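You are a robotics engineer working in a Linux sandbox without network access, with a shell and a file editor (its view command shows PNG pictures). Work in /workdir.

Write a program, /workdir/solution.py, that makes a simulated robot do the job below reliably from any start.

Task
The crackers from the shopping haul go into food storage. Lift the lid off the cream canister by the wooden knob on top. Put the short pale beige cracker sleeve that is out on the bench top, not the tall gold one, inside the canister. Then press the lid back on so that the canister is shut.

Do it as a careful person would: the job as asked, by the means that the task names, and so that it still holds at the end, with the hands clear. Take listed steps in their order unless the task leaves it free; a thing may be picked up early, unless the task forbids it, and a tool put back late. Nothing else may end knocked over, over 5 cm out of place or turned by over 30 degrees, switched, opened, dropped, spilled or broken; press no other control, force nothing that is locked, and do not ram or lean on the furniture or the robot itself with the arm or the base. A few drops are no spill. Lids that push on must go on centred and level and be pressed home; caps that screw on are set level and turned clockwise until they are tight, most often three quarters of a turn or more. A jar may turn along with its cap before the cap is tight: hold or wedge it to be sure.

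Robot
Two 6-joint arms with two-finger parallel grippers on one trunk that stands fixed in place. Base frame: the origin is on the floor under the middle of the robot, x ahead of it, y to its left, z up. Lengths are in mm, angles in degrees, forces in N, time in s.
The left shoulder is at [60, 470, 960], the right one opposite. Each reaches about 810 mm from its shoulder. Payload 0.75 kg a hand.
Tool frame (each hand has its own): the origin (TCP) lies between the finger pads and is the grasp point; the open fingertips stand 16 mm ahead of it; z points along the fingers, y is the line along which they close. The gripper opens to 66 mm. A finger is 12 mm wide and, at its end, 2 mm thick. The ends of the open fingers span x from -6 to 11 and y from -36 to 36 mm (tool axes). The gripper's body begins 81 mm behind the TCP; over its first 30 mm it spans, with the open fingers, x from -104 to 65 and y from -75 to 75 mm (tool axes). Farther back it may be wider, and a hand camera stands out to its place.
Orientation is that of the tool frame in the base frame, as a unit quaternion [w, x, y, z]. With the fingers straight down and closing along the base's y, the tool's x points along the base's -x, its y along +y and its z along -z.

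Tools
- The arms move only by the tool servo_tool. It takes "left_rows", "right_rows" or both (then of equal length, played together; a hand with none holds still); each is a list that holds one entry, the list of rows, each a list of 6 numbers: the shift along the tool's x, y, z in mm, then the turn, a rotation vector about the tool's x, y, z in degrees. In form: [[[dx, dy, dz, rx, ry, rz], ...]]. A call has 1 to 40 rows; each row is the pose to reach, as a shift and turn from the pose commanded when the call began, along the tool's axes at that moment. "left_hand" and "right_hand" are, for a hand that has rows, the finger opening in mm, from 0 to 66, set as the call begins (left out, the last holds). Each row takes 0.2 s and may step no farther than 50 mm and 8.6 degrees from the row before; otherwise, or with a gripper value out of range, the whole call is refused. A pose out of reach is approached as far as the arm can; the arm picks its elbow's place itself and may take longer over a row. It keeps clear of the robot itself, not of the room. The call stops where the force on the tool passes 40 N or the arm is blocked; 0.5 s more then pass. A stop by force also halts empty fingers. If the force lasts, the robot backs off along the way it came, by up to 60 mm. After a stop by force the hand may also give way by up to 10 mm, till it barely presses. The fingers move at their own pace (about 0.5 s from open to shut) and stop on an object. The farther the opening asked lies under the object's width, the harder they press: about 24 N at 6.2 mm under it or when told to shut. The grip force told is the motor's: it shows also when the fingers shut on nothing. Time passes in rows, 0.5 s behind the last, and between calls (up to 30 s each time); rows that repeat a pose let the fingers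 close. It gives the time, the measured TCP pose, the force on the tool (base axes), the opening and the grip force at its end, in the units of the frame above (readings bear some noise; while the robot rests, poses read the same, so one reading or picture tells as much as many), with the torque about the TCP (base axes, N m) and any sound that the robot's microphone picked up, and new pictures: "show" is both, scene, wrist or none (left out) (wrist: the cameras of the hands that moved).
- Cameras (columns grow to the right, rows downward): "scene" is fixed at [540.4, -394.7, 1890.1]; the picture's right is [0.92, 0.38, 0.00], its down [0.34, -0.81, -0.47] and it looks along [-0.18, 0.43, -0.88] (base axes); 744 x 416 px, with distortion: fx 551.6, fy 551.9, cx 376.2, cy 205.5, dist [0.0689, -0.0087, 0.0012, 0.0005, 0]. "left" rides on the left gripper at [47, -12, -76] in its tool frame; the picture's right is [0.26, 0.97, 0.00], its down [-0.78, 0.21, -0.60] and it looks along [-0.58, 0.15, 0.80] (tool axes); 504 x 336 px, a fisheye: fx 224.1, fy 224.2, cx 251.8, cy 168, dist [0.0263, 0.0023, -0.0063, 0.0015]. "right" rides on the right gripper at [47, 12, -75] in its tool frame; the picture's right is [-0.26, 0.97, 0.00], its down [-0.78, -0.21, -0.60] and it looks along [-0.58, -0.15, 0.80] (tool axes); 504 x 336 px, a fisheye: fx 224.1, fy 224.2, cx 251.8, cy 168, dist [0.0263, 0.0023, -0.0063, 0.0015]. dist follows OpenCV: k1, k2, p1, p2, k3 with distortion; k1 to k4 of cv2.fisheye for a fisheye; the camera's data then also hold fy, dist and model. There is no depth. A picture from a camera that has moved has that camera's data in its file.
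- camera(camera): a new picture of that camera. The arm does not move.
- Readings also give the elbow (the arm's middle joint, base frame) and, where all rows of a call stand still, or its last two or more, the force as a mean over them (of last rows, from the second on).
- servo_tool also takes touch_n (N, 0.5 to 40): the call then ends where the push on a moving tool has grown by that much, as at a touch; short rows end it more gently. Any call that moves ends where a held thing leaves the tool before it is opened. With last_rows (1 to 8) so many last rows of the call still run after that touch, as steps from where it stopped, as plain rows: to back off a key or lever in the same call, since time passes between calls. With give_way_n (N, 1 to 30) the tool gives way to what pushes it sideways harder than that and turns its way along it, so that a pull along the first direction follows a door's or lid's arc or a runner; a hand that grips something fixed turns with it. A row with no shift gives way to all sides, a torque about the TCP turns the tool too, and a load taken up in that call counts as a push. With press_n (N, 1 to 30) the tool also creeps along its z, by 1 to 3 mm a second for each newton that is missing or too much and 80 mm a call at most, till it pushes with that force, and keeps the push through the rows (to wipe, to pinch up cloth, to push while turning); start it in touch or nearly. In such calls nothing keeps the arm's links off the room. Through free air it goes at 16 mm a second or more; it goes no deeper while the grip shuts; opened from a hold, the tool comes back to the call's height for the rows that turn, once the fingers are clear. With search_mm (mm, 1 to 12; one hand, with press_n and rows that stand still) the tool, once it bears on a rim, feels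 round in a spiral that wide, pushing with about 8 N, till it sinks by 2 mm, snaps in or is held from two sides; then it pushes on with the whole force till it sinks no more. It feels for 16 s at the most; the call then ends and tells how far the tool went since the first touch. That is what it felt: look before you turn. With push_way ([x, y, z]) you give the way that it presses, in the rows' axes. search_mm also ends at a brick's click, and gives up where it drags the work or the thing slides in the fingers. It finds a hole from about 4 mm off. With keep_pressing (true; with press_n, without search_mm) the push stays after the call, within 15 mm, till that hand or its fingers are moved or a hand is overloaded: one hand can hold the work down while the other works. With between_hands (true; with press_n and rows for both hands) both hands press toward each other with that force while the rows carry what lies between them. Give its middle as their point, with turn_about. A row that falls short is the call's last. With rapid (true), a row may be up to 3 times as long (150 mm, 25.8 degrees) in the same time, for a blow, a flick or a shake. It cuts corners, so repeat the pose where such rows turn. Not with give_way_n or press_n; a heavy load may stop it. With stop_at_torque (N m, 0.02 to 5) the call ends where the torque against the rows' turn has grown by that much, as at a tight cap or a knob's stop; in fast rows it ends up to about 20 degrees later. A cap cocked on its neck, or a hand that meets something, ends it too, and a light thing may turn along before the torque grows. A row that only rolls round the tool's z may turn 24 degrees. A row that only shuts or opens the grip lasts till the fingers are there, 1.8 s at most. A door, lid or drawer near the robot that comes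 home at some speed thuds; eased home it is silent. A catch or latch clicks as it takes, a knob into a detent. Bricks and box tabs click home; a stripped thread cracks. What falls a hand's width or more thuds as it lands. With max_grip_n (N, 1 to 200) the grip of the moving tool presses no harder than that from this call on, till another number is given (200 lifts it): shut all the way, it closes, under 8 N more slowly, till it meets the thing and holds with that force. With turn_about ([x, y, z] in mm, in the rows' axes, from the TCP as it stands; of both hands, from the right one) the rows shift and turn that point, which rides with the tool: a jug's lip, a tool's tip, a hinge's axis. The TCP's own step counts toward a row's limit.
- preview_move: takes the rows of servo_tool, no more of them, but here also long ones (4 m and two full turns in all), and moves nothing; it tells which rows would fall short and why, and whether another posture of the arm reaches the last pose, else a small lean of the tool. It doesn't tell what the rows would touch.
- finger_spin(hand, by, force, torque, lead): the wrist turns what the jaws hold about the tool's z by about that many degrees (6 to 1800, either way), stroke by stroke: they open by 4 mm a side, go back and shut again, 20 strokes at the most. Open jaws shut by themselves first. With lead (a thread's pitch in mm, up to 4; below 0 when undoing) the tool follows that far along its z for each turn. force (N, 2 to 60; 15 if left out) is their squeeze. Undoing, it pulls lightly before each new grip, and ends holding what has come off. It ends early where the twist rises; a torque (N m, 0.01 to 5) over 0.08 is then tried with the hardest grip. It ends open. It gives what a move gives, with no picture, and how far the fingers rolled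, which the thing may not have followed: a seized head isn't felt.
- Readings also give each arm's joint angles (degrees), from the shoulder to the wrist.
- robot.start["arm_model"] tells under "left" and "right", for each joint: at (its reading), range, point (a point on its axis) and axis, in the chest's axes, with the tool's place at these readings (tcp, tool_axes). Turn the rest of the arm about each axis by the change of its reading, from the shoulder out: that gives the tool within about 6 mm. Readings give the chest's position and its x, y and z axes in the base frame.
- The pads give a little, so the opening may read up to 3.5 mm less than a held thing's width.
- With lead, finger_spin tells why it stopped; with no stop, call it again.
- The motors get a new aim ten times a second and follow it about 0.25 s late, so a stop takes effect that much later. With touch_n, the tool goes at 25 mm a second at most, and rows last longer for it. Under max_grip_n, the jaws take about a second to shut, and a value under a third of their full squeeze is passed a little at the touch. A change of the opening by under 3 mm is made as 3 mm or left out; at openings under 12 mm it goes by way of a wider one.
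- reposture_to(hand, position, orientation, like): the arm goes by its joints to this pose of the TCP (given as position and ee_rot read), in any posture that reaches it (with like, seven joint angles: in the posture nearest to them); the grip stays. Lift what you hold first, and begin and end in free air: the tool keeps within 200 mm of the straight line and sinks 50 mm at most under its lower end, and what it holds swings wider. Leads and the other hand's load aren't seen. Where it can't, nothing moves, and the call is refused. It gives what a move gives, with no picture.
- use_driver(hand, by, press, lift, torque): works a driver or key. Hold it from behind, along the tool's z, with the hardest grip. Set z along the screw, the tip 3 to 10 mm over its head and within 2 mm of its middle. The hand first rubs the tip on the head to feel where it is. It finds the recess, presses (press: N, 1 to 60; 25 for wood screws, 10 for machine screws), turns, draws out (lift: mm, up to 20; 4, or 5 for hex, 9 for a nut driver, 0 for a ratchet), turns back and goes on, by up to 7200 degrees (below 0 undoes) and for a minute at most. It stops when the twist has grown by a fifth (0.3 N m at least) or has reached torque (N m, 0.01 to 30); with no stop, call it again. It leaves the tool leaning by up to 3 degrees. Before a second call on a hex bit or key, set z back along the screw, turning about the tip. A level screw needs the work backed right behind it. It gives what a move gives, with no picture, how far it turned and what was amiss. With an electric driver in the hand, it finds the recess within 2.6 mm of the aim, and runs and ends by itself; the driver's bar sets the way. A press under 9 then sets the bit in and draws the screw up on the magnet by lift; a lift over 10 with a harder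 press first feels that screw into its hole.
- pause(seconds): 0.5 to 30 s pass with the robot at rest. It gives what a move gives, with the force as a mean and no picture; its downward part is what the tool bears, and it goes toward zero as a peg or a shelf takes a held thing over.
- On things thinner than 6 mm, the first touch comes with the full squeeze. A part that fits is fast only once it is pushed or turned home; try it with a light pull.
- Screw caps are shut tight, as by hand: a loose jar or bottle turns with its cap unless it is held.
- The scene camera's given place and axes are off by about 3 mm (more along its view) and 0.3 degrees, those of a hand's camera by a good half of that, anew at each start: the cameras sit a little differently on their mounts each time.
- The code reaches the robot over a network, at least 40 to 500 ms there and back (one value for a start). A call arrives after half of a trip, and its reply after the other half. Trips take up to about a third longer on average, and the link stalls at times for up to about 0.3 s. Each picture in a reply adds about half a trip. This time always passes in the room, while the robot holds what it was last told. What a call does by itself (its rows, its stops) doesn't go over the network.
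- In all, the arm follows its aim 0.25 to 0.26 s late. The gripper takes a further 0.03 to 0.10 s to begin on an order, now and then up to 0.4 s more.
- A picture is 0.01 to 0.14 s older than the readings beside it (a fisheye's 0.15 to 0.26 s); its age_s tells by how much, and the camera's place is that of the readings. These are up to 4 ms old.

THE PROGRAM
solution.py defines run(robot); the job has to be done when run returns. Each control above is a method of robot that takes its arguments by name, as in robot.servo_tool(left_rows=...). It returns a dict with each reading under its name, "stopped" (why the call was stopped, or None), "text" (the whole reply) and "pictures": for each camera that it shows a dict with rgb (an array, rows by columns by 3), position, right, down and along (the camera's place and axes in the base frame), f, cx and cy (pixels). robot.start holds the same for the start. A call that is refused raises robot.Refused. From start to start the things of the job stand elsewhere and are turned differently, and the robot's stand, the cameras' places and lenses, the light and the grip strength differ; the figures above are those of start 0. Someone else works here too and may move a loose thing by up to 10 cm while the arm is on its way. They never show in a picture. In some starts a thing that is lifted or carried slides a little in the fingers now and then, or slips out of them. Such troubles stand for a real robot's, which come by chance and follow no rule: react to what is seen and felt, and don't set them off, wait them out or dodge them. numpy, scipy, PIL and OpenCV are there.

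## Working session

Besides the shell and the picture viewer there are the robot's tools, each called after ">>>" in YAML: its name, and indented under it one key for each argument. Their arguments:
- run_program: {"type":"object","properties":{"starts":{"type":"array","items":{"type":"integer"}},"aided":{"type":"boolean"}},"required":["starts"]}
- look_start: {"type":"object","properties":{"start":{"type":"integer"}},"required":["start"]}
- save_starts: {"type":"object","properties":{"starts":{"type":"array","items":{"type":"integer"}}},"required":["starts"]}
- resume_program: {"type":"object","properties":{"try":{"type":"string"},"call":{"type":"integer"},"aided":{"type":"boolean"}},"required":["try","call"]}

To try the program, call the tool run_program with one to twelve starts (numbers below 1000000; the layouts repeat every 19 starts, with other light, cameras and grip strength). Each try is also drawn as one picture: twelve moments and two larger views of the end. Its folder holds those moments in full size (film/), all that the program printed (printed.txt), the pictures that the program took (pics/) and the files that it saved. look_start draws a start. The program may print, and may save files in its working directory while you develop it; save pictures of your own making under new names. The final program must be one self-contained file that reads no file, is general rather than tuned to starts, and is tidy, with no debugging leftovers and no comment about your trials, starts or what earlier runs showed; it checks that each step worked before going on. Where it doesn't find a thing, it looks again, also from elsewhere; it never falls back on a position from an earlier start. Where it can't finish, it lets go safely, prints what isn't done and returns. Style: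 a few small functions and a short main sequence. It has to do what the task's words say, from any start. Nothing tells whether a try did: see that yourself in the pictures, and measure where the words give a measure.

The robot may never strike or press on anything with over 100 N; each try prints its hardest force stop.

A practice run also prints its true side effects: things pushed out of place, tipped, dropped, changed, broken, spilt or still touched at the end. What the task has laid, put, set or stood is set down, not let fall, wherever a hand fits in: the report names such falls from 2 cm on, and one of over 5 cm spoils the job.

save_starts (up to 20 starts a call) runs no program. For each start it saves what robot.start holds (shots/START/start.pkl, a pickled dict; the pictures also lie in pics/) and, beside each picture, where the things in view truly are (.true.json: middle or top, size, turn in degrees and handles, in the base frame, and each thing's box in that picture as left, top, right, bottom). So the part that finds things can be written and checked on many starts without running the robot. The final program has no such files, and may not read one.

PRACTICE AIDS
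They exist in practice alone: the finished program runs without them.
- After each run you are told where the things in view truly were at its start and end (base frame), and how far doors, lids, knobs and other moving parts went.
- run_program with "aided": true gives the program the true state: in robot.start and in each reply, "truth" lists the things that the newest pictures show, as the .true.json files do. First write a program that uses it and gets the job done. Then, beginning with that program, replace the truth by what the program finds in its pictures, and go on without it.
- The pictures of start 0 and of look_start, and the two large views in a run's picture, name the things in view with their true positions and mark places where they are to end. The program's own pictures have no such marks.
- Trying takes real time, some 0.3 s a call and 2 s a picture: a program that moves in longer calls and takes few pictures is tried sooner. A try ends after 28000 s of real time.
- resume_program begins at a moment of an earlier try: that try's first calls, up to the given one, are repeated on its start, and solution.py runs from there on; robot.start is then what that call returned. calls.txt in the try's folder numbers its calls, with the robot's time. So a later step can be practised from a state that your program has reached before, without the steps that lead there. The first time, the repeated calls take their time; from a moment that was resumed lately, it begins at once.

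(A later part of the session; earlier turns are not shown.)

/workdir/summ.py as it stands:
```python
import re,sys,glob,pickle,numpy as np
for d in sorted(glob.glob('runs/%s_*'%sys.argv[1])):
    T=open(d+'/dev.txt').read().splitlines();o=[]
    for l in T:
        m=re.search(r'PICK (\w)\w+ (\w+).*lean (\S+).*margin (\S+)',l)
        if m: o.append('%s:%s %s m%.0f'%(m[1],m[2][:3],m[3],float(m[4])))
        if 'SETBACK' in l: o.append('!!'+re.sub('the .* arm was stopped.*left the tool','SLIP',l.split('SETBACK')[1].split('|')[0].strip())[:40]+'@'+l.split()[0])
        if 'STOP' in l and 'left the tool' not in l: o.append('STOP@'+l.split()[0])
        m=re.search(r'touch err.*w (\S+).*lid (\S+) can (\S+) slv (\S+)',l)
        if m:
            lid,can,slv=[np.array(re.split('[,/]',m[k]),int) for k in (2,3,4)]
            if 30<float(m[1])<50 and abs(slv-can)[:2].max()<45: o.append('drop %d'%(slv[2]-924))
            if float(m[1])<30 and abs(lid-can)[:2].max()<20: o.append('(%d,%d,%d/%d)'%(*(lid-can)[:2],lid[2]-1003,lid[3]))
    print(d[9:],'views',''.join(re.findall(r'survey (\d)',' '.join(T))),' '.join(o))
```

>>> run_program:
  starts: [72,73,74,75,76,77,78,79,80,81,82,83]
  aided: true

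```text
start 72: the program ran to its end; ended at 459 s after 166 calls; force stops 0; side effects: none; picture: runs/025_start72/film.png
truly, at the start (base frame, mm): canister middle [551.0, -95.0, 927.0], turned -90.0 degrees; chicken cracker sleeve middle [531.0, 105.0, 920.0], turned -90.0 degrees; lid middle [551.0, -95.0, 1003.0], turned -90.0 degrees; butter cracker sleeve middle [541.0, 275.0, 959.0], turned -90.0 degrees
truly, at the end (base frame, mm): canister middle [549.0, -90.0, 927.0], turned -91.0 degrees; butter cracker sleeve middle [541.0, 275.0, 959.0], turned -90.0 degrees; lid middle [549.0, -90.0, 1003.0], turned -90.0 degrees
truly, parts that move: clip turns from 0 (shut) to 100 (open) degrees: 0 at the start, 0 to 0 on the way, 0 at the end; ink pad lid turns from 0 (shut) to 180 (open) degrees: -0 at the start, -0 to -0 on the way, -0 at the end; bench scale tare button slides from 0 (shut) to 2 (open) mm: -0 at the start, -0 to -0 on the way, -0 at the end; right bench cupboard door turns from 0 (shut) to 108 (open) degrees: 0 at the start, 0 to 0 on the way, 0 at the end; cash key slides from 0 (shut) to 3 (open) mm: -0 at the start, -0 to -0 on the way, -0 at the end; total key slides from 0 (shut) to 3 (open) mm: -0 at the start, -0 to -0 on the way, -0 at the end; no sale key slides from 0 (shut) to 3 (open) mm: -0 at the start, -0 to -0 on the way, -0 at the end; print key slides from 0 (shut) to 3 (open) mm: -0 at the start, -0 to -0 on the way, -0 at the end

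start 73: the program ran to its end; ended at 459 s after 164 calls; force stops 0; side effects: none; picture: runs/025_start73/film.png
truly, at the start (base frame, mm): canister middle [401.0, -95.0, 927.0], turned -90.0 degrees; chicken cracker sleeve middle [381.0, 105.0, 920.0], turned -90.0 degrees; lid middle [401.0, -95.0, 1003.0], turned -90.0 degrees; butter cracker sleeve middle [391.0, 275.0, 959.0], turned -90.0 degrees; clip middle [612.0, -315.0, 928.0], turned to 0.0 degrees (shut 0.0, open 100.0); ink pad lid middle [583.0, 125.0, 876.0], turned to -0.0 degrees (shut 0.0, open 180.0); ink pad middle [584.0, 125.0, 865.0], turned -90.0 degrees
truly, at the end (base frame, mm): canister middle [403.0, -94.0, 927.0], turned -90.0 degrees; butter cracker sleeve middle [391.0, 275.0, 959.0], turned -90.0 degrees; lid middle [403.0, -94.0, 1003.0], turned -92.0 degrees; large food tub lid middle [620.0, -460.0, 936.0], turned -87.0 degrees; clip middle [612.0, -315.0, 928.0], turned to 0.0 degrees (shut 0.0, open 100.0); bench scale tare button middle [564.0, -255.0, 879.0], slid to -0.0 (shut 0.0, open 2.0); large food tub middle [620.0, -460.0, 899.0], turned -87.0 degrees
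truly, parts that move: clip turns from 0 (shut) to 100 (open) degrees: 0 at the start, 0 to 0 on the way, 0 at the end; ink pad lid turns from 0 (shut) to 180 (open) degrees: -0 at the start, -0 to -0 on the way, -0 at the end; flap turns from 0 (shut) to 170 (open) degrees: -0 at the start, -0 to -0 on the way, -0 at the end; bench scale tare button slides from 0 (shut) to 2 (open) mm: -0 at the start, -0 to -0 on the way, -0 at the end; print key slides from 0 (shut) to 3 (open) mm: -0 at the start, -0 to -0 on the way, -0 at the end; cash key slides from 0 (shut) to 3 (open) mm: -0 at the start, -0 to -0 on the way, -0 at the end; total key slides from 0 (shut) to 3 (open) mm: -0 at the start, -0 to -0 on the way, -0 at the end; no sale key slides from 0 (shut) to 3 (open) mm: -0 at the start, -0 to -0 on the way, -0 at the end

start 74: the program ran to its end; ended at 425 s after 169 calls; force stops 0; side effects: none; picture: runs/025_start74/film.png
truly, at the start (base frame, mm): canister middle [551.0, -95.0, 927.0], turned -90.0 degrees; chicken cracker sleeve middle [531.0, 105.0, 920.0], turned -90.0 degrees; lid middle [551.0, -95.0, 1003.0], turned -90.0 degrees; butter cracker sleeve middle [541.0, 275.0, 959.0], turned -90.0 degrees
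truly, at the end (base frame, mm): canister middle [550.0, -95.0, 927.0], turned -90.0 degrees; butter cracker sleeve middle [541.0, 275.0, 959.0], turned -90.0 degrees; lid middle [550.0, -95.0, 1003.0], turned -93.0 degrees
truly, parts that move: bench scale tare button slides from 0 (shut) to 2 (open) mm: -0 at the start, -0 to -0 on the way, -0 at the end; clip turns from 0 (shut) to 100 (open) degrees: 0 at the start, 0 to 0 on the way, 0 at the end; ink pad lid turns from 0 (shut) to 180 (open) degrees: -0 at the start, -0 to -0 on the way, -0 at the end; print key slides from 0 (shut) to 3 (open) mm: -0 at the start, -0 to -0 on the way, -0 at the end; right bench cupboard door turns from 0 (shut) to 108 (open) degrees: 0 at the start, 0 to 0 on the way, 0 at the end; cash key slides from 0 (shut) to 3 (open) mm: -0 at the start, -0 to -0 on the way, -0 at the end; total key slides from 0 (shut) to 3 (open) mm: -0 at the start, -0 to -0 on the way, -0 at the end; no sale key slides from 0 (shut) to 3 (open) mm: -0 at the start, -0 to -0 on the way, -0 at the end

start 75: the program ran to its end; ended at 422 s after 165 calls; force stops 0; side effects: none; picture: runs/025_start75/film.png
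truly, at the start (base frame, mm): canister middle [401.0, -45.0, 927.0], turned -90.0 degrees; chicken cracker sleeve middle [381.0, 155.0, 920.0], turned -90.0 degrees; lid middle [401.0, -45.0, 1003.0], turned -90.0 degrees; butter cracker sleeve middle [391.0, 325.0, 959.0], turned -90.0 degrees; large food tub lid middle [620.0, -410.0, 936.0], turned -87.0 degrees; large food tub middle [620.0, -410.0, 899.0], turned -87.0 degrees; clip middle [612.0, -265.0, 928.0], turned to 0.0 degrees (shut 0.0, open 100.0)
truly, at the end (base frame, mm): canister middle [404.0, -45.0, 927.0], turned -90.0 degrees; butter cracker sleeve middle [391.0, 325.0, 959.0], turned -90.0 degrees; lid middle [404.0, -45.0, 1003.0], turned -89.0 degrees; large food tub lid middle [620.0, -410.0, 936.0], turned -87.0 degrees; clip middle [612.0, -265.0, 928.0], turned to 0.0 degrees (shut 0.0, open 100.0); coin middle [570.0, 290.0, 861.0], turned 60.0 degrees
truly, parts that move: clip turns from 0 (shut) to 100 (open) degrees: 0 at the start, 0 to 0 on the way, 0 at the end; ink pad lid turns from 0 (shut) to 180 (open) degrees: -0 at the start, -0 to -0 on the way, -0 at the end; bench scale tare button slides from 0 (shut) to 2 (open) mm: -0 at the start, -0 to -0 on the way, -0 at the end; print key slides from 0 (shut) to 3 (open) mm: -0 at the start, -0 to -0 on the way, -0 at the end; right bench cupboard door turns from 0 (shut) to 108 (open) degrees: 0 at the start, 0 to 0 on the way, 0 at the end; cash key slides from 0 (shut) to 3 (open) mm: -0 at the start, -0 to -0 on the way, -0 at the end; total key slides from 0 (shut) to 3 (open) mm: -0 at the start, -0 to -0 on the way, -0 at the end; no sale key slides from 0 (shut) to 3 (open) mm: -0 at the start, -0 to -0 on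 the way, -0 at the end

start 76: the program ran to its end; ended at 414 s after 173 calls; force stops 0; side effects: none; picture: runs/025_start76/film.png
truly, at the start (base frame, mm): canister middle [501.0, -45.0, 927.0], turned -90.0 degrees; chicken cracker sleeve middle [481.0, 155.0, 920.0], turned -90.0 degrees; lid middle [501.0, -45.0, 1003.0], turned -90.0 degrees; butter cracker sleeve middle [491.0, 325.0, 959.0], turned -90.0 degrees
truly, at the end (base frame, mm): canister middle [502.0, -44.0, 927.0], turned -91.0 degrees; butter cracker sleeve middle [491.0, 325.0, 959.0], turned -90.0 degrees; lid middle [502.0, -44.0, 1003.0], turned -87.0 degrees
truly, parts that move: clip turns from 0 (shut) to 100 (open) degrees: 0 at the start, 0 to 0 on the way, 0 at the end; ink pad lid turns from 0 (shut) to 180 (open) degrees: -0 at the start, -0 to -0 on the way, -0 at the end; bench scale tare button slides from 0 (shut) to 2 (open) mm: -0 at the start, -0 to -0 on the way, -0 at the end; print key slides from 0 (shut) to 3 (open) mm: -0 at the start, -0 to -0 on the way, -0 at the end; right bench cupboard door turns from 0 (shut) to 108 (open) degrees: 0 at the start, 0 to 0 on the way, 0 at the end; cash key slides from 0 (shut) to 3 (open) mm: -0 at the start, -0 to -0 on the way, -0 at the end; total key slides from 0 (shut) to 3 (open) mm: -0 at the start, -0 to -0 on the way, -0 at the end; no sale key slides from 0 (shut) to 3 (open) mm: -0 at the start, -0 to -0 on the way, -0 at the end

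start 77: the program ran to its end; ended at 450 s after 170 calls; force stops 0; side effects: none; picture: runs/025_start77/film.png
truly, at the start (base frame, mm): canister middle [401.0, -45.0, 927.0], turned -90.0 degrees; chicken cracker sleeve middle [381.0, 155.0, 920.0], turned -90.0 degrees; lid middle [401.0, -45.0, 1003.0], turned -90.0 degrees; butter cracker sleeve middle [391.0, 325.0, 959.0], turned -90.0 degrees; ink pad lid middle [583.0, 175.0, 876.0], turned to -0.0 degrees (shut 0.0, open 180.0)
truly, at the end (base frame, mm): canister middle [401.0, -44.0, 927.0], turned -90.0 degrees; butter cracker sleeve middle [391.0, 325.0, 959.0], turned -90.0 degrees; lid middle [401.0, -44.0, 1003.0], turned -89.0 degrees; large food tub lid middle [620.0, -410.0, 936.0], turned -87.0 degrees; coin middle [570.0, 290.0, 861.0], turned 60.0 degrees; clip middle [612.0, -265.0, 928.0], turned to 0.0 degrees (shut 0.0, open 100.0)
truly, parts that move: ink pad lid turns from 0 (shut) to 180 (open) degrees: -0 at the start, -0 to -0 on the way, -0 at the end; clip turns from 0 (shut) to 100 (open) degrees: 0 at the start, 0 to 0 on the way, 0 at the end; bench scale tare button slides from 0 (shut) to 2 (open) mm: -0 at the start, -0 to -0 on the way, -0 at the end; print key slides from 0 (shut) to 3 (open) mm: -0 at the start, -0 to -0 on the way, -0 at the end; cash key slides from 0 (shut) to 3 (open) mm: -0 at the start, -0 to -0 on the way, -0 at the end; total key slides from 0 (shut) to 3 (open) mm: -0 at the start, -0 to -0 on the way, -0 at the end; no sale key slides from 0 (shut) to 3 (open) mm: -0 at the start, -0 to -0 on the way, -0 at the end

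start 78: the program ran to its end; ended at 420 s after 165 calls; force stops 0; side effects: none; picture: runs/025_start78/film.png
truly, at the start (base frame, mm): canister middle [501.0, -45.0, 927.0], turned -90.0 degrees; chicken cracker sleeve middle [481.0, 155.0, 920.0], turned -90.0 degrees; lid middle [501.0, -45.0, 1003.0], turned -90.0 degrees; butter cracker sleeve middle [491.0, 325.0, 959.0], turned -90.0 degrees
truly, at the end (base frame, mm): canister middle [501.0, -45.0, 927.0], turned -90.0 degrees; butter cracker sleeve middle [491.0, 325.0, 959.0], turned -90.0 degrees; lid middle [501.0, -45.0, 1003.0], turned -91.0 degrees
truly, parts that move: clip turns from 0 (shut) to 100 (open) degrees: 0 at the start, 0 to 0 on the way, 0 at the end; bench scale tare button slides from 0 (shut) to 2 (open) mm: -0 at the start, -0 to -0 on the way, -0 at the end; ink pad lid turns from 0 (shut) to 180 (open) degrees: -0 at the start, -0 to -0 on the way, -0 at the end; print key slides from 0 (shut) to 3 (open) mm: -0 at the start, -0 to -0 on the way, -0 at the end; right bench cupboard door turns from 0 (shut) to 108 (open) degrees: 0 at the start, 0 to 0 on the way, 0 at the end; cash key slides from 0 (shut) to 3 (open) mm: -0 at the start, -0 to -0 on the way, -0 at the end; total key slides from 0 (shut) to 3 (open) mm: -0 at the start, -0 to -0 on the way, -0 at the end; no sale key slides from 0 (shut) to 3 (open) mm: -0 at the start, -0 to -0 on the way, -0 at the end

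start 79: the program ran to its end; ended at 424 s after 167 calls; force stops 0; side effects: none; picture: runs/025_start79/film.png
truly, at the start (base frame, mm): canister middle [551.0, -95.0, 927.0], turned -90.0 degrees; chicken cracker sleeve middle [531.0, 105.0, 920.0], turned -90.0 degrees; lid middle [551.0, -95.0, 1003.0], turned -90.0 degrees; butter cracker sleeve middle [541.0, 275.0, 959.0], turned -90.0 degrees
truly, at the end (base frame, mm): canister middle [550.0, -95.0, 927.0], turned -91.0 degrees; butter cracker sleeve middle [541.0, 275.0, 959.0], turned -90.0 degrees; lid middle [550.0, -95.0, 1003.0], turned -89.0 degrees
truly, parts that move: bench scale tare button slides from 0 (shut) to 2 (open) mm: -0 at the start, -0 to -0 on the way, -0 at the end; clip turns from 0 (shut) to 100 (open) degrees: 0 at the start, 0 to 0 on the way, 0 at the end; ink pad lid turns from 0 (shut) to 180 (open) degrees: -0 at the start, -0 to -0 on the way, -0 at the end; print key slides from 0 (shut) to 3 (open) mm: -0 at the start, -0 to -0 on the way, -0 at the end; right bench cupboard door turns from 0 (shut) to 108 (open) degrees: 0 at the start, 0 to 0 on the way, 0 at the end; cash key slides from 0 (shut) to 3 (open) mm: -0 at the start, -0 to -0 on the way, -0 at the end; total key slides from 0 (shut) to 3 (open) mm: -0 at the start, -0 to -0 on the way, -0 at the end; no sale key slides from 0 (shut) to 3 (open) mm: -0 at the start, -0 to -0 on the way, -0 at the end

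start 80: the program ran to its end; ended at 400 s after 163 calls; force stops 0; side effects: none; picture: runs/025_start80/film.png
truly, at the start (base frame, mm): canister middle [401.0, -95.0, 927.0], turned -90.0 degrees; chicken cracker sleeve middle [381.0, 105.0, 920.0], turned -90.0 degrees; lid middle [401.0, -95.0, 1003.0], turned -90.0 degrees; butter cracker sleeve middle [391.0, 275.0, 959.0], turned -90.0 degrees; flap middle [578.0, 706.0, 1072.0], turned to -0.0 degrees (shut 0.0, open 170.0); butter cracker box middle [578.0, 706.0, 966.0], turned 84.0 degrees; cash drawer middle [417.0, 470.0, 749.0], slid to 0.0 (shut 0.0, open 270.0); flap middle [668.0, 677.0, 1050.0], turned to -0.0 degrees (shut 0.0, open 170.0); bench scale tare button middle [564.0, -255.0, 879.0], slid to -0.0 (shut 0.0, open 2.0)
truly, at the end (base frame, mm): canister middle [400.0, -91.0, 927.0], turned -91.0 degrees; butter cracker sleeve middle [391.0, 275.0, 959.0], turned -90.0 degrees; lid middle [400.0, -91.0, 1003.0], turned -91.0 degrees; clip middle [612.0, -315.0, 928.0], turned to 0.0 degrees (shut 0.0, open 100.0); large food tub lid middle [620.0, -460.0, 936.0], turned -87.0 degrees; bench scale tare button middle [564.0, -255.0, 879.0], slid to -0.0 (shut 0.0, open 2.0)
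truly, parts that move: flap turns from 0 (shut) to 170 (open) degrees: -0 at the start, -0 to -0 on the way, -0 at the end; cash drawer slides from 0 (shut) to 270 (open) mm: 0 at the start, 0 to 0 on the way, 0 at the end; flap turns from 0 (shut) to 170 (open) degrees: -0 at the start, -0 to -0 on the way, -0 at the end; bench scale tare button slides from 0 (shut) to 2 (open) mm: -0 at the start, -0 to -0 on the way, -0 at the end; flap turns from 0 (shut) to 170 (open) degrees: -0 at the start, -0 to -0 on the way, -0 at the end; clip turns from 0 (shut) to 100 (open) degrees: 0 at the start, 0 to 0 on the way, 0 at the end; ink pad lid turns from 0 (shut) to 180 (open) degrees: -0 at the start, -0 to -0 on the way, -0 at the end; right bench cupboard door turns from 0 (shut) to 108 (open) degrees: 0 at the start, 0 to 0 on the way, 0 at the end

start 81: the program ran to its end; ended at 398 s after 161 calls; force stops 0; side effects: none; picture: runs/025_start81/film.png
truly, at the start (base frame, mm): canister middle [451.0, -95.0, 927.0], turned -90.0 degrees; chicken cracker sleeve middle [431.0, 105.0, 920.0], turned -90.0 degrees; lid middle [451.0, -95.0, 1003.0], turned -90.0 degrees; butter cracker sleeve middle [441.0, 275.0, 959.0], turned -90.0 degrees; flap middle [628.0, 706.0, 1072.0], turned to -0.0 degrees (shut 0.0, open 170.0)
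truly, at the end (base frame, mm): canister middle [449.0, -95.0, 927.0], turned -90.0 degrees; butter cracker sleeve middle [441.0, 275.0, 959.0], turned -90.0 degrees; lid middle [449.0, -95.0, 1003.0], turned -88.0 degrees
truly, parts that move: flap turns from 0 (shut) to 170 (open) degrees: -0 at the start, -0 to -0 on the way, -0 at the end; bench scale tare button slides from 0 (shut) to 2 (open) mm: -0 at the start, -0 to -0 on the way, -0 at the end; clip turns from 0 (shut) to 100 (open) degrees: 0 at the start, 0 to 0 on the way, 0 at the end; ink pad lid turns from 0 (shut) to 180 (open) degrees: -0 at the start, -0 to -0 on the way, -0 at the end; right bench cupboard door turns from 0 (shut) to 108 (open) degrees: 0 at the start, 0 to 0 on the way, 0 at the end; cash key slides from 0 (shut) to 3 (open) mm: -0 at the start, -0 to -0 on the way, -0 at the end; total key slides from 0 (shut) to 3 (open) mm: -0 at the start, -0 to -0 on the way, -0 at the end; no sale key slides from 0 (shut) to 3 (open) mm: -0 at the start, -0 to -0 on the way, -0 at the end

start 82: the program ran to its end; ended at 485 s after 168 calls; force stops 0; side effects: none; picture: runs/025_start82/film.png
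truly, at the start (base frame, mm): canister middle [401.0, -145.0, 927.0], turned -90.0 degrees; chicken cracker sleeve middle [381.0, 55.0, 920.0], turned -90.0 degrees; lid middle [401.0, -145.0, 1003.0], turned -90.0 degrees; butter cracker sleeve middle [391.0, 225.0, 959.0], turned -90.0 degrees; flap middle [578.0, 657.0, 1072.0], turned to -0.0 degrees (shut 0.0, open 170.0); butter cracker box middle [578.0, 657.0, 966.0], turned 84.0 degrees; flap middle [668.0, 627.0, 1050.0], turned to -0.0 degrees (shut 0.0, open 170.0); bench scale tare button middle [564.0, -305.0, 879.0], slid to -0.0 (shut 0.0, open 2.0); cash drawer middle [417.0, 420.0, 749.0], slid to 0.0 (shut 0.0, open 270.0); clip middle [612.0, -365.0, 928.0], turned to 0.0 degrees (shut 0.0, open 100.0)
truly, at the end (base frame, mm): canister middle [401.0, -145.0, 927.0], turned -89.0 degrees; butter cracker sleeve middle [391.0, 225.0, 959.0], turned -90.0 degrees; lid middle [401.0, -145.0, 1003.0], turned -90.0 degrees; clip middle [612.0, -365.0, 928.0], turned to 0.0 degrees (shut 0.0, open 100.0); bench scale tare button middle [564.0, -305.0, 879.0], slid to -0.0 (shut 0.0, open 2.0); flap middle [578.0, 657.0, 1072.0], turned to -0.0 degrees (shut 0.0, open 170.0); large food tub lid middle [620.0, -510.0, 936.0], turned -87.0 degrees
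truly, parts that move: flap turns from 0 (shut) to 170 (open) degrees: -0 at the start, -0 to -0 on the way, -0 at the end; flap turns from 0 (shut) to 170 (open) degrees: -0 at the start, -0 to -0 on the way, -0 at the end; bench scale tare button slides from 0 (shut) to 2 (open) mm: -0 at the start, -0 to -0 on the way, -0 at the end; cash drawer slides from 0 (shut) to 270 (open) mm: 0 at the start, 0 to 0 on the way, 0 at the end; clip turns from 0 (shut) to 100 (open) degrees: 0 at the start, 0 to 0 on the way, 0 at the end; flap turns from 0 (shut) to 170 (open) degrees: -0 at the start, -0 to -0 on the way, -0 at the end; ink pad lid turns from 0 (shut) to 180 (open) degrees: -0 at the start, -0 to -0 on the way, -0 at the end; right bench cupboard door turns from 0 (shut) to 108 (open) degrees: 0 at the start, 0 to 0 on the way, 0 at the end

start 83: the program ran to its end; ended at 575 s after 210 calls; force stops 0; side effects: none; picture: runs/025_start83/film.png
truly, at the start (base frame, mm): canister middle [501.0, -45.0, 927.0], turned -90.0 degrees; chicken cracker sleeve middle [481.0, 155.0, 920.0], turned -90.0 degrees; lid middle [501.0, -45.0, 1003.0], turned -90.0 degrees; butter cracker sleeve middle [491.0, 325.0, 959.0], turned -90.0 degrees
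truly, at the end (base frame, mm): canister middle [500.0, -42.0, 927.0], turned -90.0 degrees; butter cracker sleeve middle [491.0, 325.0, 959.0], turned -90.0 degrees; lid middle [500.0, -42.0, 1003.0], turned -86.0 degrees
truly, parts that move: bench scale tare button slides from 0 (shut) to 2 (open) mm: -0 at the start, -0 to -0 on the way, -0 at the end; clip turns from 0 (shut) to 100 (open) degrees: 0 at the start, 0 to 0 on the way, 0 at the end; ink pad lid turns from 0 (shut) to 180 (open) degrees: -0 at the start, -0 to -0 on the way, -0 at the end; right bench cupboard door turns from 0 (shut) to 108 (open) degrees: 0 at the start, 0 to 0 on the way, 0 at the end; cash key slides from 0 (shut) to 3 (open) mm: -0 at the start, -0 to -0 on the way, -0 at the end; total key slides from 0 (shut) to 3 (open) mm: -0 at the start, -0 to -0 on the way, -0 at the end; no sale key slides from 0 (shut) to 3 (open) mm: -0 at the start, -0 to -0 on the way, -0 at the end; clear key slides from 0 (shut) to 3 (open) mm: -0 at the start, -0 to -0 on the way, -0 at the end
Starting over: the right arm was stopped in row 21 (right hand): the held thing left the tool; the commanded pose is now the measured one
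```

```bash
cd /workdir; python summ.py 025; cat runs/025_start83/dev.txt | cut -c1-170 | sed -n '/PICK right lid/,$p' | tail -60 | head -45
```

```text
start72 views 3333333 r:lid 40+0 m22 l:sho 44+0 m22 r:sho 44+22 m22 drop 23 r:lid 40+0 m22 (0,3,5/6) (0,1,0/1)
start73 views 3333333 r:lid 32+0 m22 l:sho 30+0 m22 r:sho 30+22 m22 drop 1 r:lid 32+0 m22 (0,0,3/3) (0,0,0/0)
start74 views 3333333 r:lid 40+0 m22 l:sho 37+0 m22 r:sho 44+12 m16 drop 22 r:lid 40+0 m22 (1,0,3/3) (0,0,0/1)
start75 views 3333333 r:lid 32+0 m22 l:sho 30+0 m22 l:sho 37+12 m22 drop 18 r:lid 32+0 m22 (1,0,4/0) (0,0,0/0)
start76 views 3333333 r:lid 40+0 m22 l:sho 30+0 m22 r:sho 44+12 m22 drop 15 r:lid 47+0 m22 (0,0,4/0) (0,0,0/0)
start77 views 3333333 r:lid 32+0 m22 l:sho 30+0 m22 l:sho 37+12 m22 drop 14 r:lid 32+0 m22 (0,0,3/0) (0,0,0/0)
start78 views 3333333 r:lid 40+0 m22 l:sho 30+0 m22 r:sho 37+22 m16 drop 20 r:lid 40+0 m22 (0,0,3/1) (0,0,0/0)
start79 views 3333333 r:lid 40+0 m22 l:sho 37+0 m22 r:sho 37+12 m6 drop 18 r:lid 40+0 m22 (0,0,3/0) (0,0,0/0)
start80 views 3333333 r:lid 32+0 m22 l:sho 30+0 m22 r:sho 30+22 m22 drop 4 r:lid 32+0 m22 (1,0,5/5) (0,0,0/1)
start81 views 3333333 r:lid 32+0 m22 l:sho 30+0 m22 r:sho 30+22 m22 drop 16 r:lid 32+0 m22 (0,1,3/0) (0,0,0/0)
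start82 views 3333333 r:lid 32+0 m22 l:sho 30+0 m22 r:sho 30+12 m22 drop 4 r:lid 32+0 m22 (0,-1,4/1) (0,0,0/0)
start83 views 33333333 r:lid 40+0 m22 l:sho 30+0 m22 r:sho 44+22 m22 drop 19 r:lid 40+0 m22 !!SLIP; the commanded pose is now the meas@152 r:lid 40+0 m22 (0,0,4/0) (0,0,0/0)
 48 survey 3 views 6.3s lid [ 505 -229  860] 0.80; short [483 160 860] 1.00; tall  [492 320 860] 0.88; canis [498 -43 860] 0.95  | lid 505,-230,882/0 can 499,-44,927/0 sl
 48 PICK left short sleeve az -0 lean 30+0 swing 30 margin 22.0 goal [421.3  68.7 860. ]  | lid 505,-230,882/0 can 499,-44,927/0 slv 481,155,920/0
 51    see short sleeve [482.8 162.  852.4] r[ 1.2  0.2 -1.8] 1.00/1.00 tcp [ 424.9  161.4 1126. ] q2 58  | lid 505,-230,882/0 can 499,-44,927/0 slv 481,155,920/0
 55    see short sleeve [481.3 156.9 856.5] r[-0.  -0.  -1.3] 1.00/1.00 tcp [484.6 155.4 997.5] q2 69  | lid 505,-230,882/0 can 499,-44,927/0 slv 481,155,920/0
 57    see short sleeve [480.6 156.8 855.9] r[ 0.1 -0.  -1.6] 1.00/0.90 tcp [480.9 157.5 962.3] q2 74  | lid 505,-230,882/0 can 499,-44,927/0 slv 481,155,920/0
 58    touch err [ 1.2 -0.1  0.8] w 66.0 []  | lid 505,-230,882/0 can 499,-44,927/0 slv 481,155,920/0
 60    held short sleeve [481.3 158.5 856.4] r[ 0.  -0.  -1.9] 1.00/1.00 in hand [-49.4  -1.7  85.1] w 43.2  | lid 505,-230,882/0 can 499,-44,927/0 slv 481,156,920/0
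 64    held short sleeve [417.   64.9 865.7] r[ 0.4 -0.2 28.7] 1.00/1.00 in hand [-52.7  -1.7  88.5] w 43.2  | lid 505,-230,882/0 can 499,-44,927/0 slv 419,64,929/3
 65    touch err [8.8 5.9 4.9] w 43.2 []  | lid 505,-230,882/0 can 499,-44,927/0 slv 428,70,920/0
 76 survey 3 views 5.9s lid [ 507 -232  860] 0.87; short [426  73 860] 0.96; tall  [491 320 860] 0.89; canis [498 -43 860] 0.95  | lid 505,-230,882/0 can 499,-44,927/0 sl
 79    see canister [512.4 -57.  864.8] r[-4.1 -3.3  0. ] 0.95/0.91 tcp [ 392.9  -94.7 1128.4] q2 94  | lid 505,-230,882/0 can 499,-44,927/0 slv 428,70,920/0
 83    see canister [496.7 -43.2 862. ] r[ 0. -0.  0.] 1.00/0.81 tcp [ 498.1  -36.2 1054.7] q2 54  | lid 505,-230,882/0 can 499,-44,927/0 slv 428,70,920/0
 87    see canister [496.2 -42.8 862.1] r[ 0. -0.  0.] 1.00/0.76 tcp [ 494.5  -44.9 1039. ] q2 60  | lid 505,-230,882/0 can 499,-44,927/0 slv 428,70,920/0
 88 PICK right short sleeve az 31 lean 44+22 swing 0 margin 22.0 goal [496.2 -42.9 862.1]  | lid 505,-230,882/0 can 499,-44,927/0 slv 428,70,920/0
 90    see short sleeve [446.6  60.7 861.1] r[-4.9 -2.7 32.4] 0.87/1.00 tcp [ 324.6   15.  1131.2] q2 77  | lid 505,-230,882/0 can 499,-44,927/0 slv 428,70,920/0
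 92    see short sleeve [423.2  73.9 862.8] r[-0.1  0.3 32.8] 0.86/1.00 tcp [ 428.1   79.1 1008. ] q2 63  | lid 505,-230,882/0 can 499,-44,927/0 slv 428,70,920/0
 95    see short sleeve [423.7  74.4 862.8] r[-0.   0.1 33.4] 0.87/1.00 tcp [ 422.8   74.7 1015.4] q2 64  | lid 505,-230,882/0 can 499,-44,927/0 slv 428,70,920/0
 97    see short sleeve [426.1  71.2 861.9] r[   0.     0.  -147.8] 0.96/1.00 tcp [425.2  75.3 977.7] q2 45  | lid 505,-230,882/0 can 499,-44,927/0 slv 428,70,920/0
 99    see short sleeve [426.   71.7 862.2] r[   0.     0.  -146.3] 0.94/0.78 tcp [426.5  73.  976.5] q2 45  | lid 505,-230,882/0 can 499,-44,927/0 slv 428,70,920/0
100    touch err [-0.  -1.  -0.6] w 66.0 ['pop']  | lid 505,-230,882/0 can 499,-44,927/0 slv 428,70,920/0
102    held short sleeve [426.3  70.2 862.7] r[   0.    -0.  -147.3] 0.98/1.00 in hand [-73.9  -0.1  76.7] w 43.2  | lid 505,-230,882/0 can 499,-44,927/0 slv 429,69,920/0
106    held short sleeve [ 424.7   72.6 1030.3] r[  28.4    9.  -143.8] 1.00/1.00 in hand [-72.6  -0.3  75.9] w 43.2  | lid 505,-230,882/0 can 499,-44,927/0 slv 408,58,10
108    held short sleeve [ 495.5  -45.  1027.3] r[  27.9    8.5 -144.8] 1.00/1.00 in hand [-73.5   0.3  76.2] w 43.2  | lid 505,-230,882/0 can 499,-44,927/0 slv 479,-59,1
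111    held short sleeve [493.9 -44.2 931.4] r[   0.1    0.1 -146.7] 1.00/1.00 in hand [-74.3   0.   76.2] w 43.2  | lid 505,-230,882/0 can 499,-44,927/0 slv 497,-44,990/
112    touch err [-2.1  0.2 -1.9] w 43.2 ['pop']  | lid 505,-230,882/0 can 499,-44,927/0 slv 505,-38,943/1
122 survey 3 views 5.0s lid [ 512 -231  860] 0.77; short [504 -36 860] 0.98; tall  [490 320 860] 0.88; canis [499 -43 860] 0.97  | lid 505,-230,882/0 can 499,-44,927/0 sl
127 survey 3 views 4.4s lid [ 505 -228  860] 0.84; short [504 -36 860] 0.98; tall  [490 320 860] 0.88; canis [499 -43 860] 0.96  | lid 505,-230,882/0 can 499,-44,927/0 sl
130    see canister [505.9 -55.2 853.5] r[-3.2 -2.9  0. ] 0.97/1.00 tcp [ 460.7 -119.2 1122.9] q2 56  | lid 505,-230,882/0 can 499,-44,927/0 slv 504,-37,924/0
134    see canister [496.1 -43.  857.8] r[ 0. -0. -0.] 1.00/0.82 tcp [ 489.4  -44.3 1058.8] q2 49  | lid 505,-230,882/0 can 499,-44,927/0 slv 504,-37,924/0
136    see canister [495.3 -43.  857.8] r[ 0. -0. -0.] 1.00/0.85 tcp [ 492.4  -49.3 1048.7] q2 51  | lid 505,-230,882/0 can 499,-44,927/0 slv 504,-37,924/0
137 PICK right lid az 69 lean 40+0 swing 0 margin 22.0 goal [495.5 -42.4 978.8]  | lid 505,-230,882/0 can 499,-44,927/0 slv 504,-37,924/0
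139    see lid [ 504.4 -239.3  847.3] r[-0.1  0.  -0. ] 0.85/1.00 tcp [ 472.4 -309.1 1126.4] q2 73  | lid 505,-230,882/0 can 499,-44,927/0 slv 504,-37,924/0
143    see lid [ 500.2 -229.9  856.5] r[-2.3 -1.7 -0. ] 1.00/0.87 tcp [ 499.  -245.2  935.2] q2 90  | lid 505,-230,882/0 can 499,-44,927/0 slv 504,-37,924/0
145    see lid [ 499.6 -227.2  857.3] r[-0.3 -0.2 -0. ] 0.96/0.89 tcp [ 495.9 -232.6  946. ] q2 90  | lid 505,-230,882/0 can 499,-44,927/0 slv 504,-37,924/0
148    see lid [ 498.6 -226.1  858.3] r[ 0. -0.  0.] 0.99/0.81 tcp [ 497.7 -232.2  908.9] q2 93  | lid 505,-230,882/0 can 499,-44,927/0 slv 504,-37,924/0
149    touch err [1.2 0.5 0.5] w 66.0 ['pop']  | lid 505,-230,882/0 can 499,-44,927/0 slv 504,-37,924/0
151    held lid [ 498.5 -225.2  858.5] r[-0.1 -0.1  0. ] 1.00/0.48 in hand [-22.7  -0.7  37.5] w 20.2  | lid 505,-229,882/0 can 499,-44,927/0 slv 504,-37,924/0
152 STOP stopped in row 21 (right hand): the held thing left the tool; the comm q2 77  | lid 522,-238,882/0 can 499,-44,927/0 slv 504,-37,924/0
152 SETBACK the right arm was stopped in row 21 (right hand): the held thing left the tool; the commanded pose is now the measured one  | lid 522,-238,882/0 can 499,-44,9
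163 survey 3 views 4.8s lid [ 528 -245  860] 0.85; short [504 -36 860] 0.98; tall  [490 320 860] 0.88; canis [499 -43 860] 0.97  | lid 522,-238,882/0 can 499,-44,927/0 sl
166    see canister [506.6 -55.8 853.9] r[-3.2 -2.9  0. ] 0.99/0.99 tcp [ 456.  -115.1 1126.4] q2 58  | lid 522,-238,882/0 can 499,-44,927/0 slv 504,-37,924/0
170    see canister [495.8 -43.2 858. ] r[ 0. -0.  0.] 1.00/0.85 tcp [ 491.9  -47.8 1057.7] q2 50  | lid 522,-238,882/0 can 499,-44,927/0 slv 504,-37,924/0
172    see canister [495.5 -43.1 858.1] r[ 0. -0.  0.] 1.00/0.85 tcp [ 492.6  -49.2 1050.9] q2 52  | lid 522,-238,882/0 can 499,-44,927/0 slv 504,-37,924/0
173 PICK right lid az 66 lean 40+0 swing 0 margin 22.0 goal [495.7 -42.5 979.1]  | lid 522,-238,882/0 can 499,-44,927/0 slv 504,-37,924/0
175    see lid [ 520.9 -247.9  844.4] r[-0.1 -0.   0. ] 0.91/1.00 tcp [ 493.8 -326.6 1125.6] q2 69  | lid 522,-238,882/0 can 499,-44,927/0 slv 504,-37,924/0
```

View /workdir/runs/025_start72/film.png

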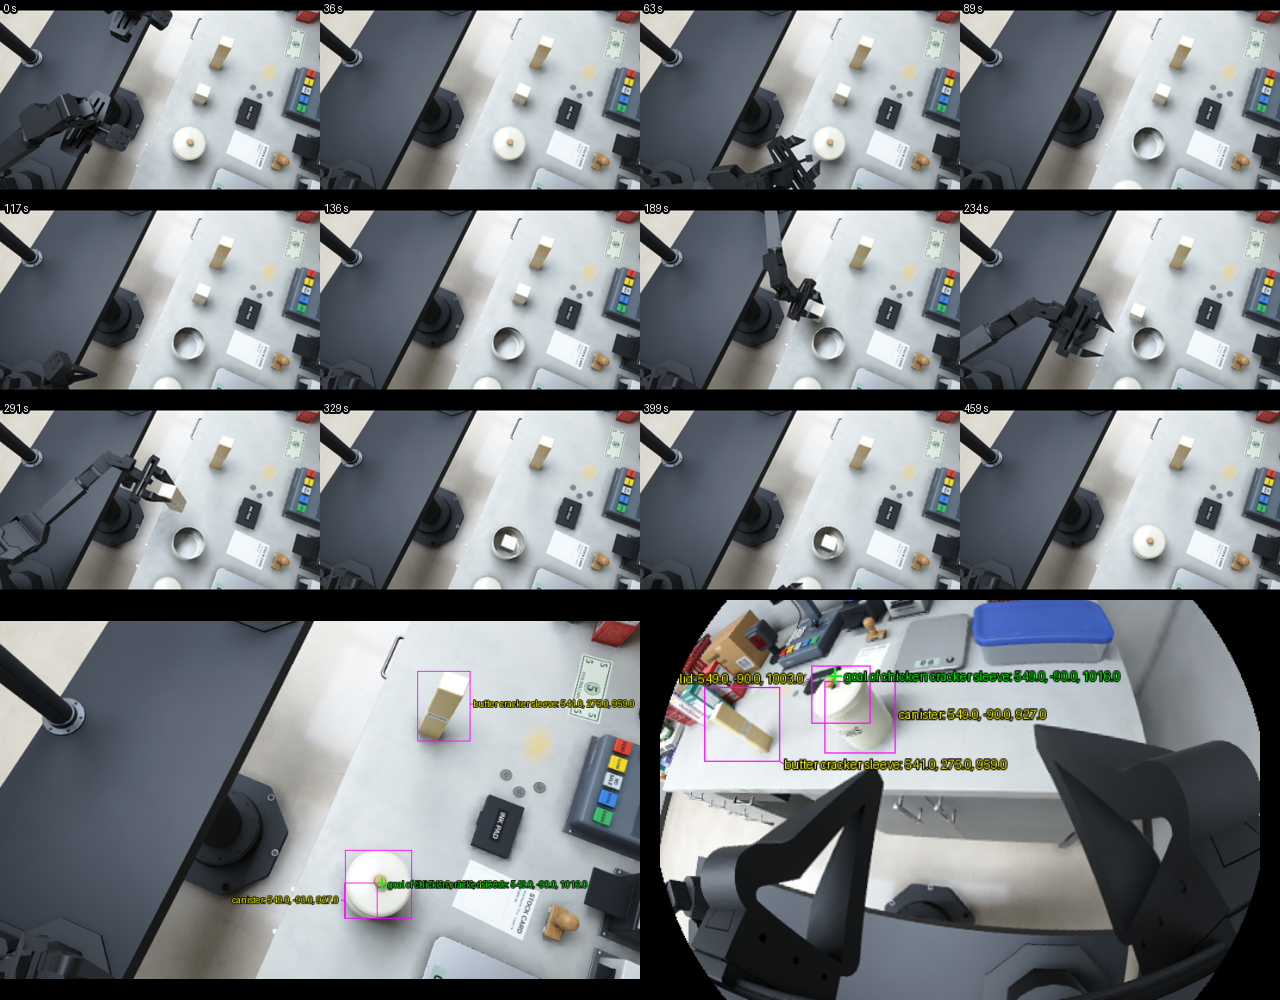

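```bash
cd /workdir; cat > t_moved.py <<'E'
import pickle,glob,sys,numpy as np
for d in [d for p in sys.argv[1:] for d in sorted(glob.glob('runs/%s*'%p))]:
    try: L=pickle.load(open(d+'/log.pkl','rb'))
    except Exception: continue
    last={};o=[];near={}
    for i,l in enumerate(L):
        hands=[np.array(l[s+'_position']) for s in('left','right') if s+'_position' in l]
        for k in last:
            if hands and min(np.linalg.norm(h-last[k]) for h in hands)<110: near[k]=True
        names=[(t['name'],tuple(np.round(t['size']))) for t in l.get('truth',[]) or []]
        for k,t in zip(names,l.get('truth',[]) or []):
            if names.count(k)>1 or k[0] in('coin','flap'): continue
            c=np.array(t['centre'])
            if k in last and np.linalg.norm(c-last[k])>8 and not near.get(k): o.append((i,k[0],(c-last[k]).round().tolist()))
            if k not in last or np.linalg.norm(c-last[k])>0.5 or not hands or min(np.linalg.norm(h-c) for h in hands)>110: near[k]=False
            if hands and min(np.linalg.norm(h-c) for h in hands)<110: near[k]=True
            last[k]=c
    if o: print(d,o[:4])
E
python t_moved.py 01 02 | cut -c1-250
```

```text
Traceback (most recent call last):
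  File "/workdir/t_moved.py", line 10, in <module>
    names=[(t['name'],tuple(np.round(t['size']))) for t in l.get('truth',[]) or []]
                                     ~^^^^^^^^
KeyError: 'size'
```

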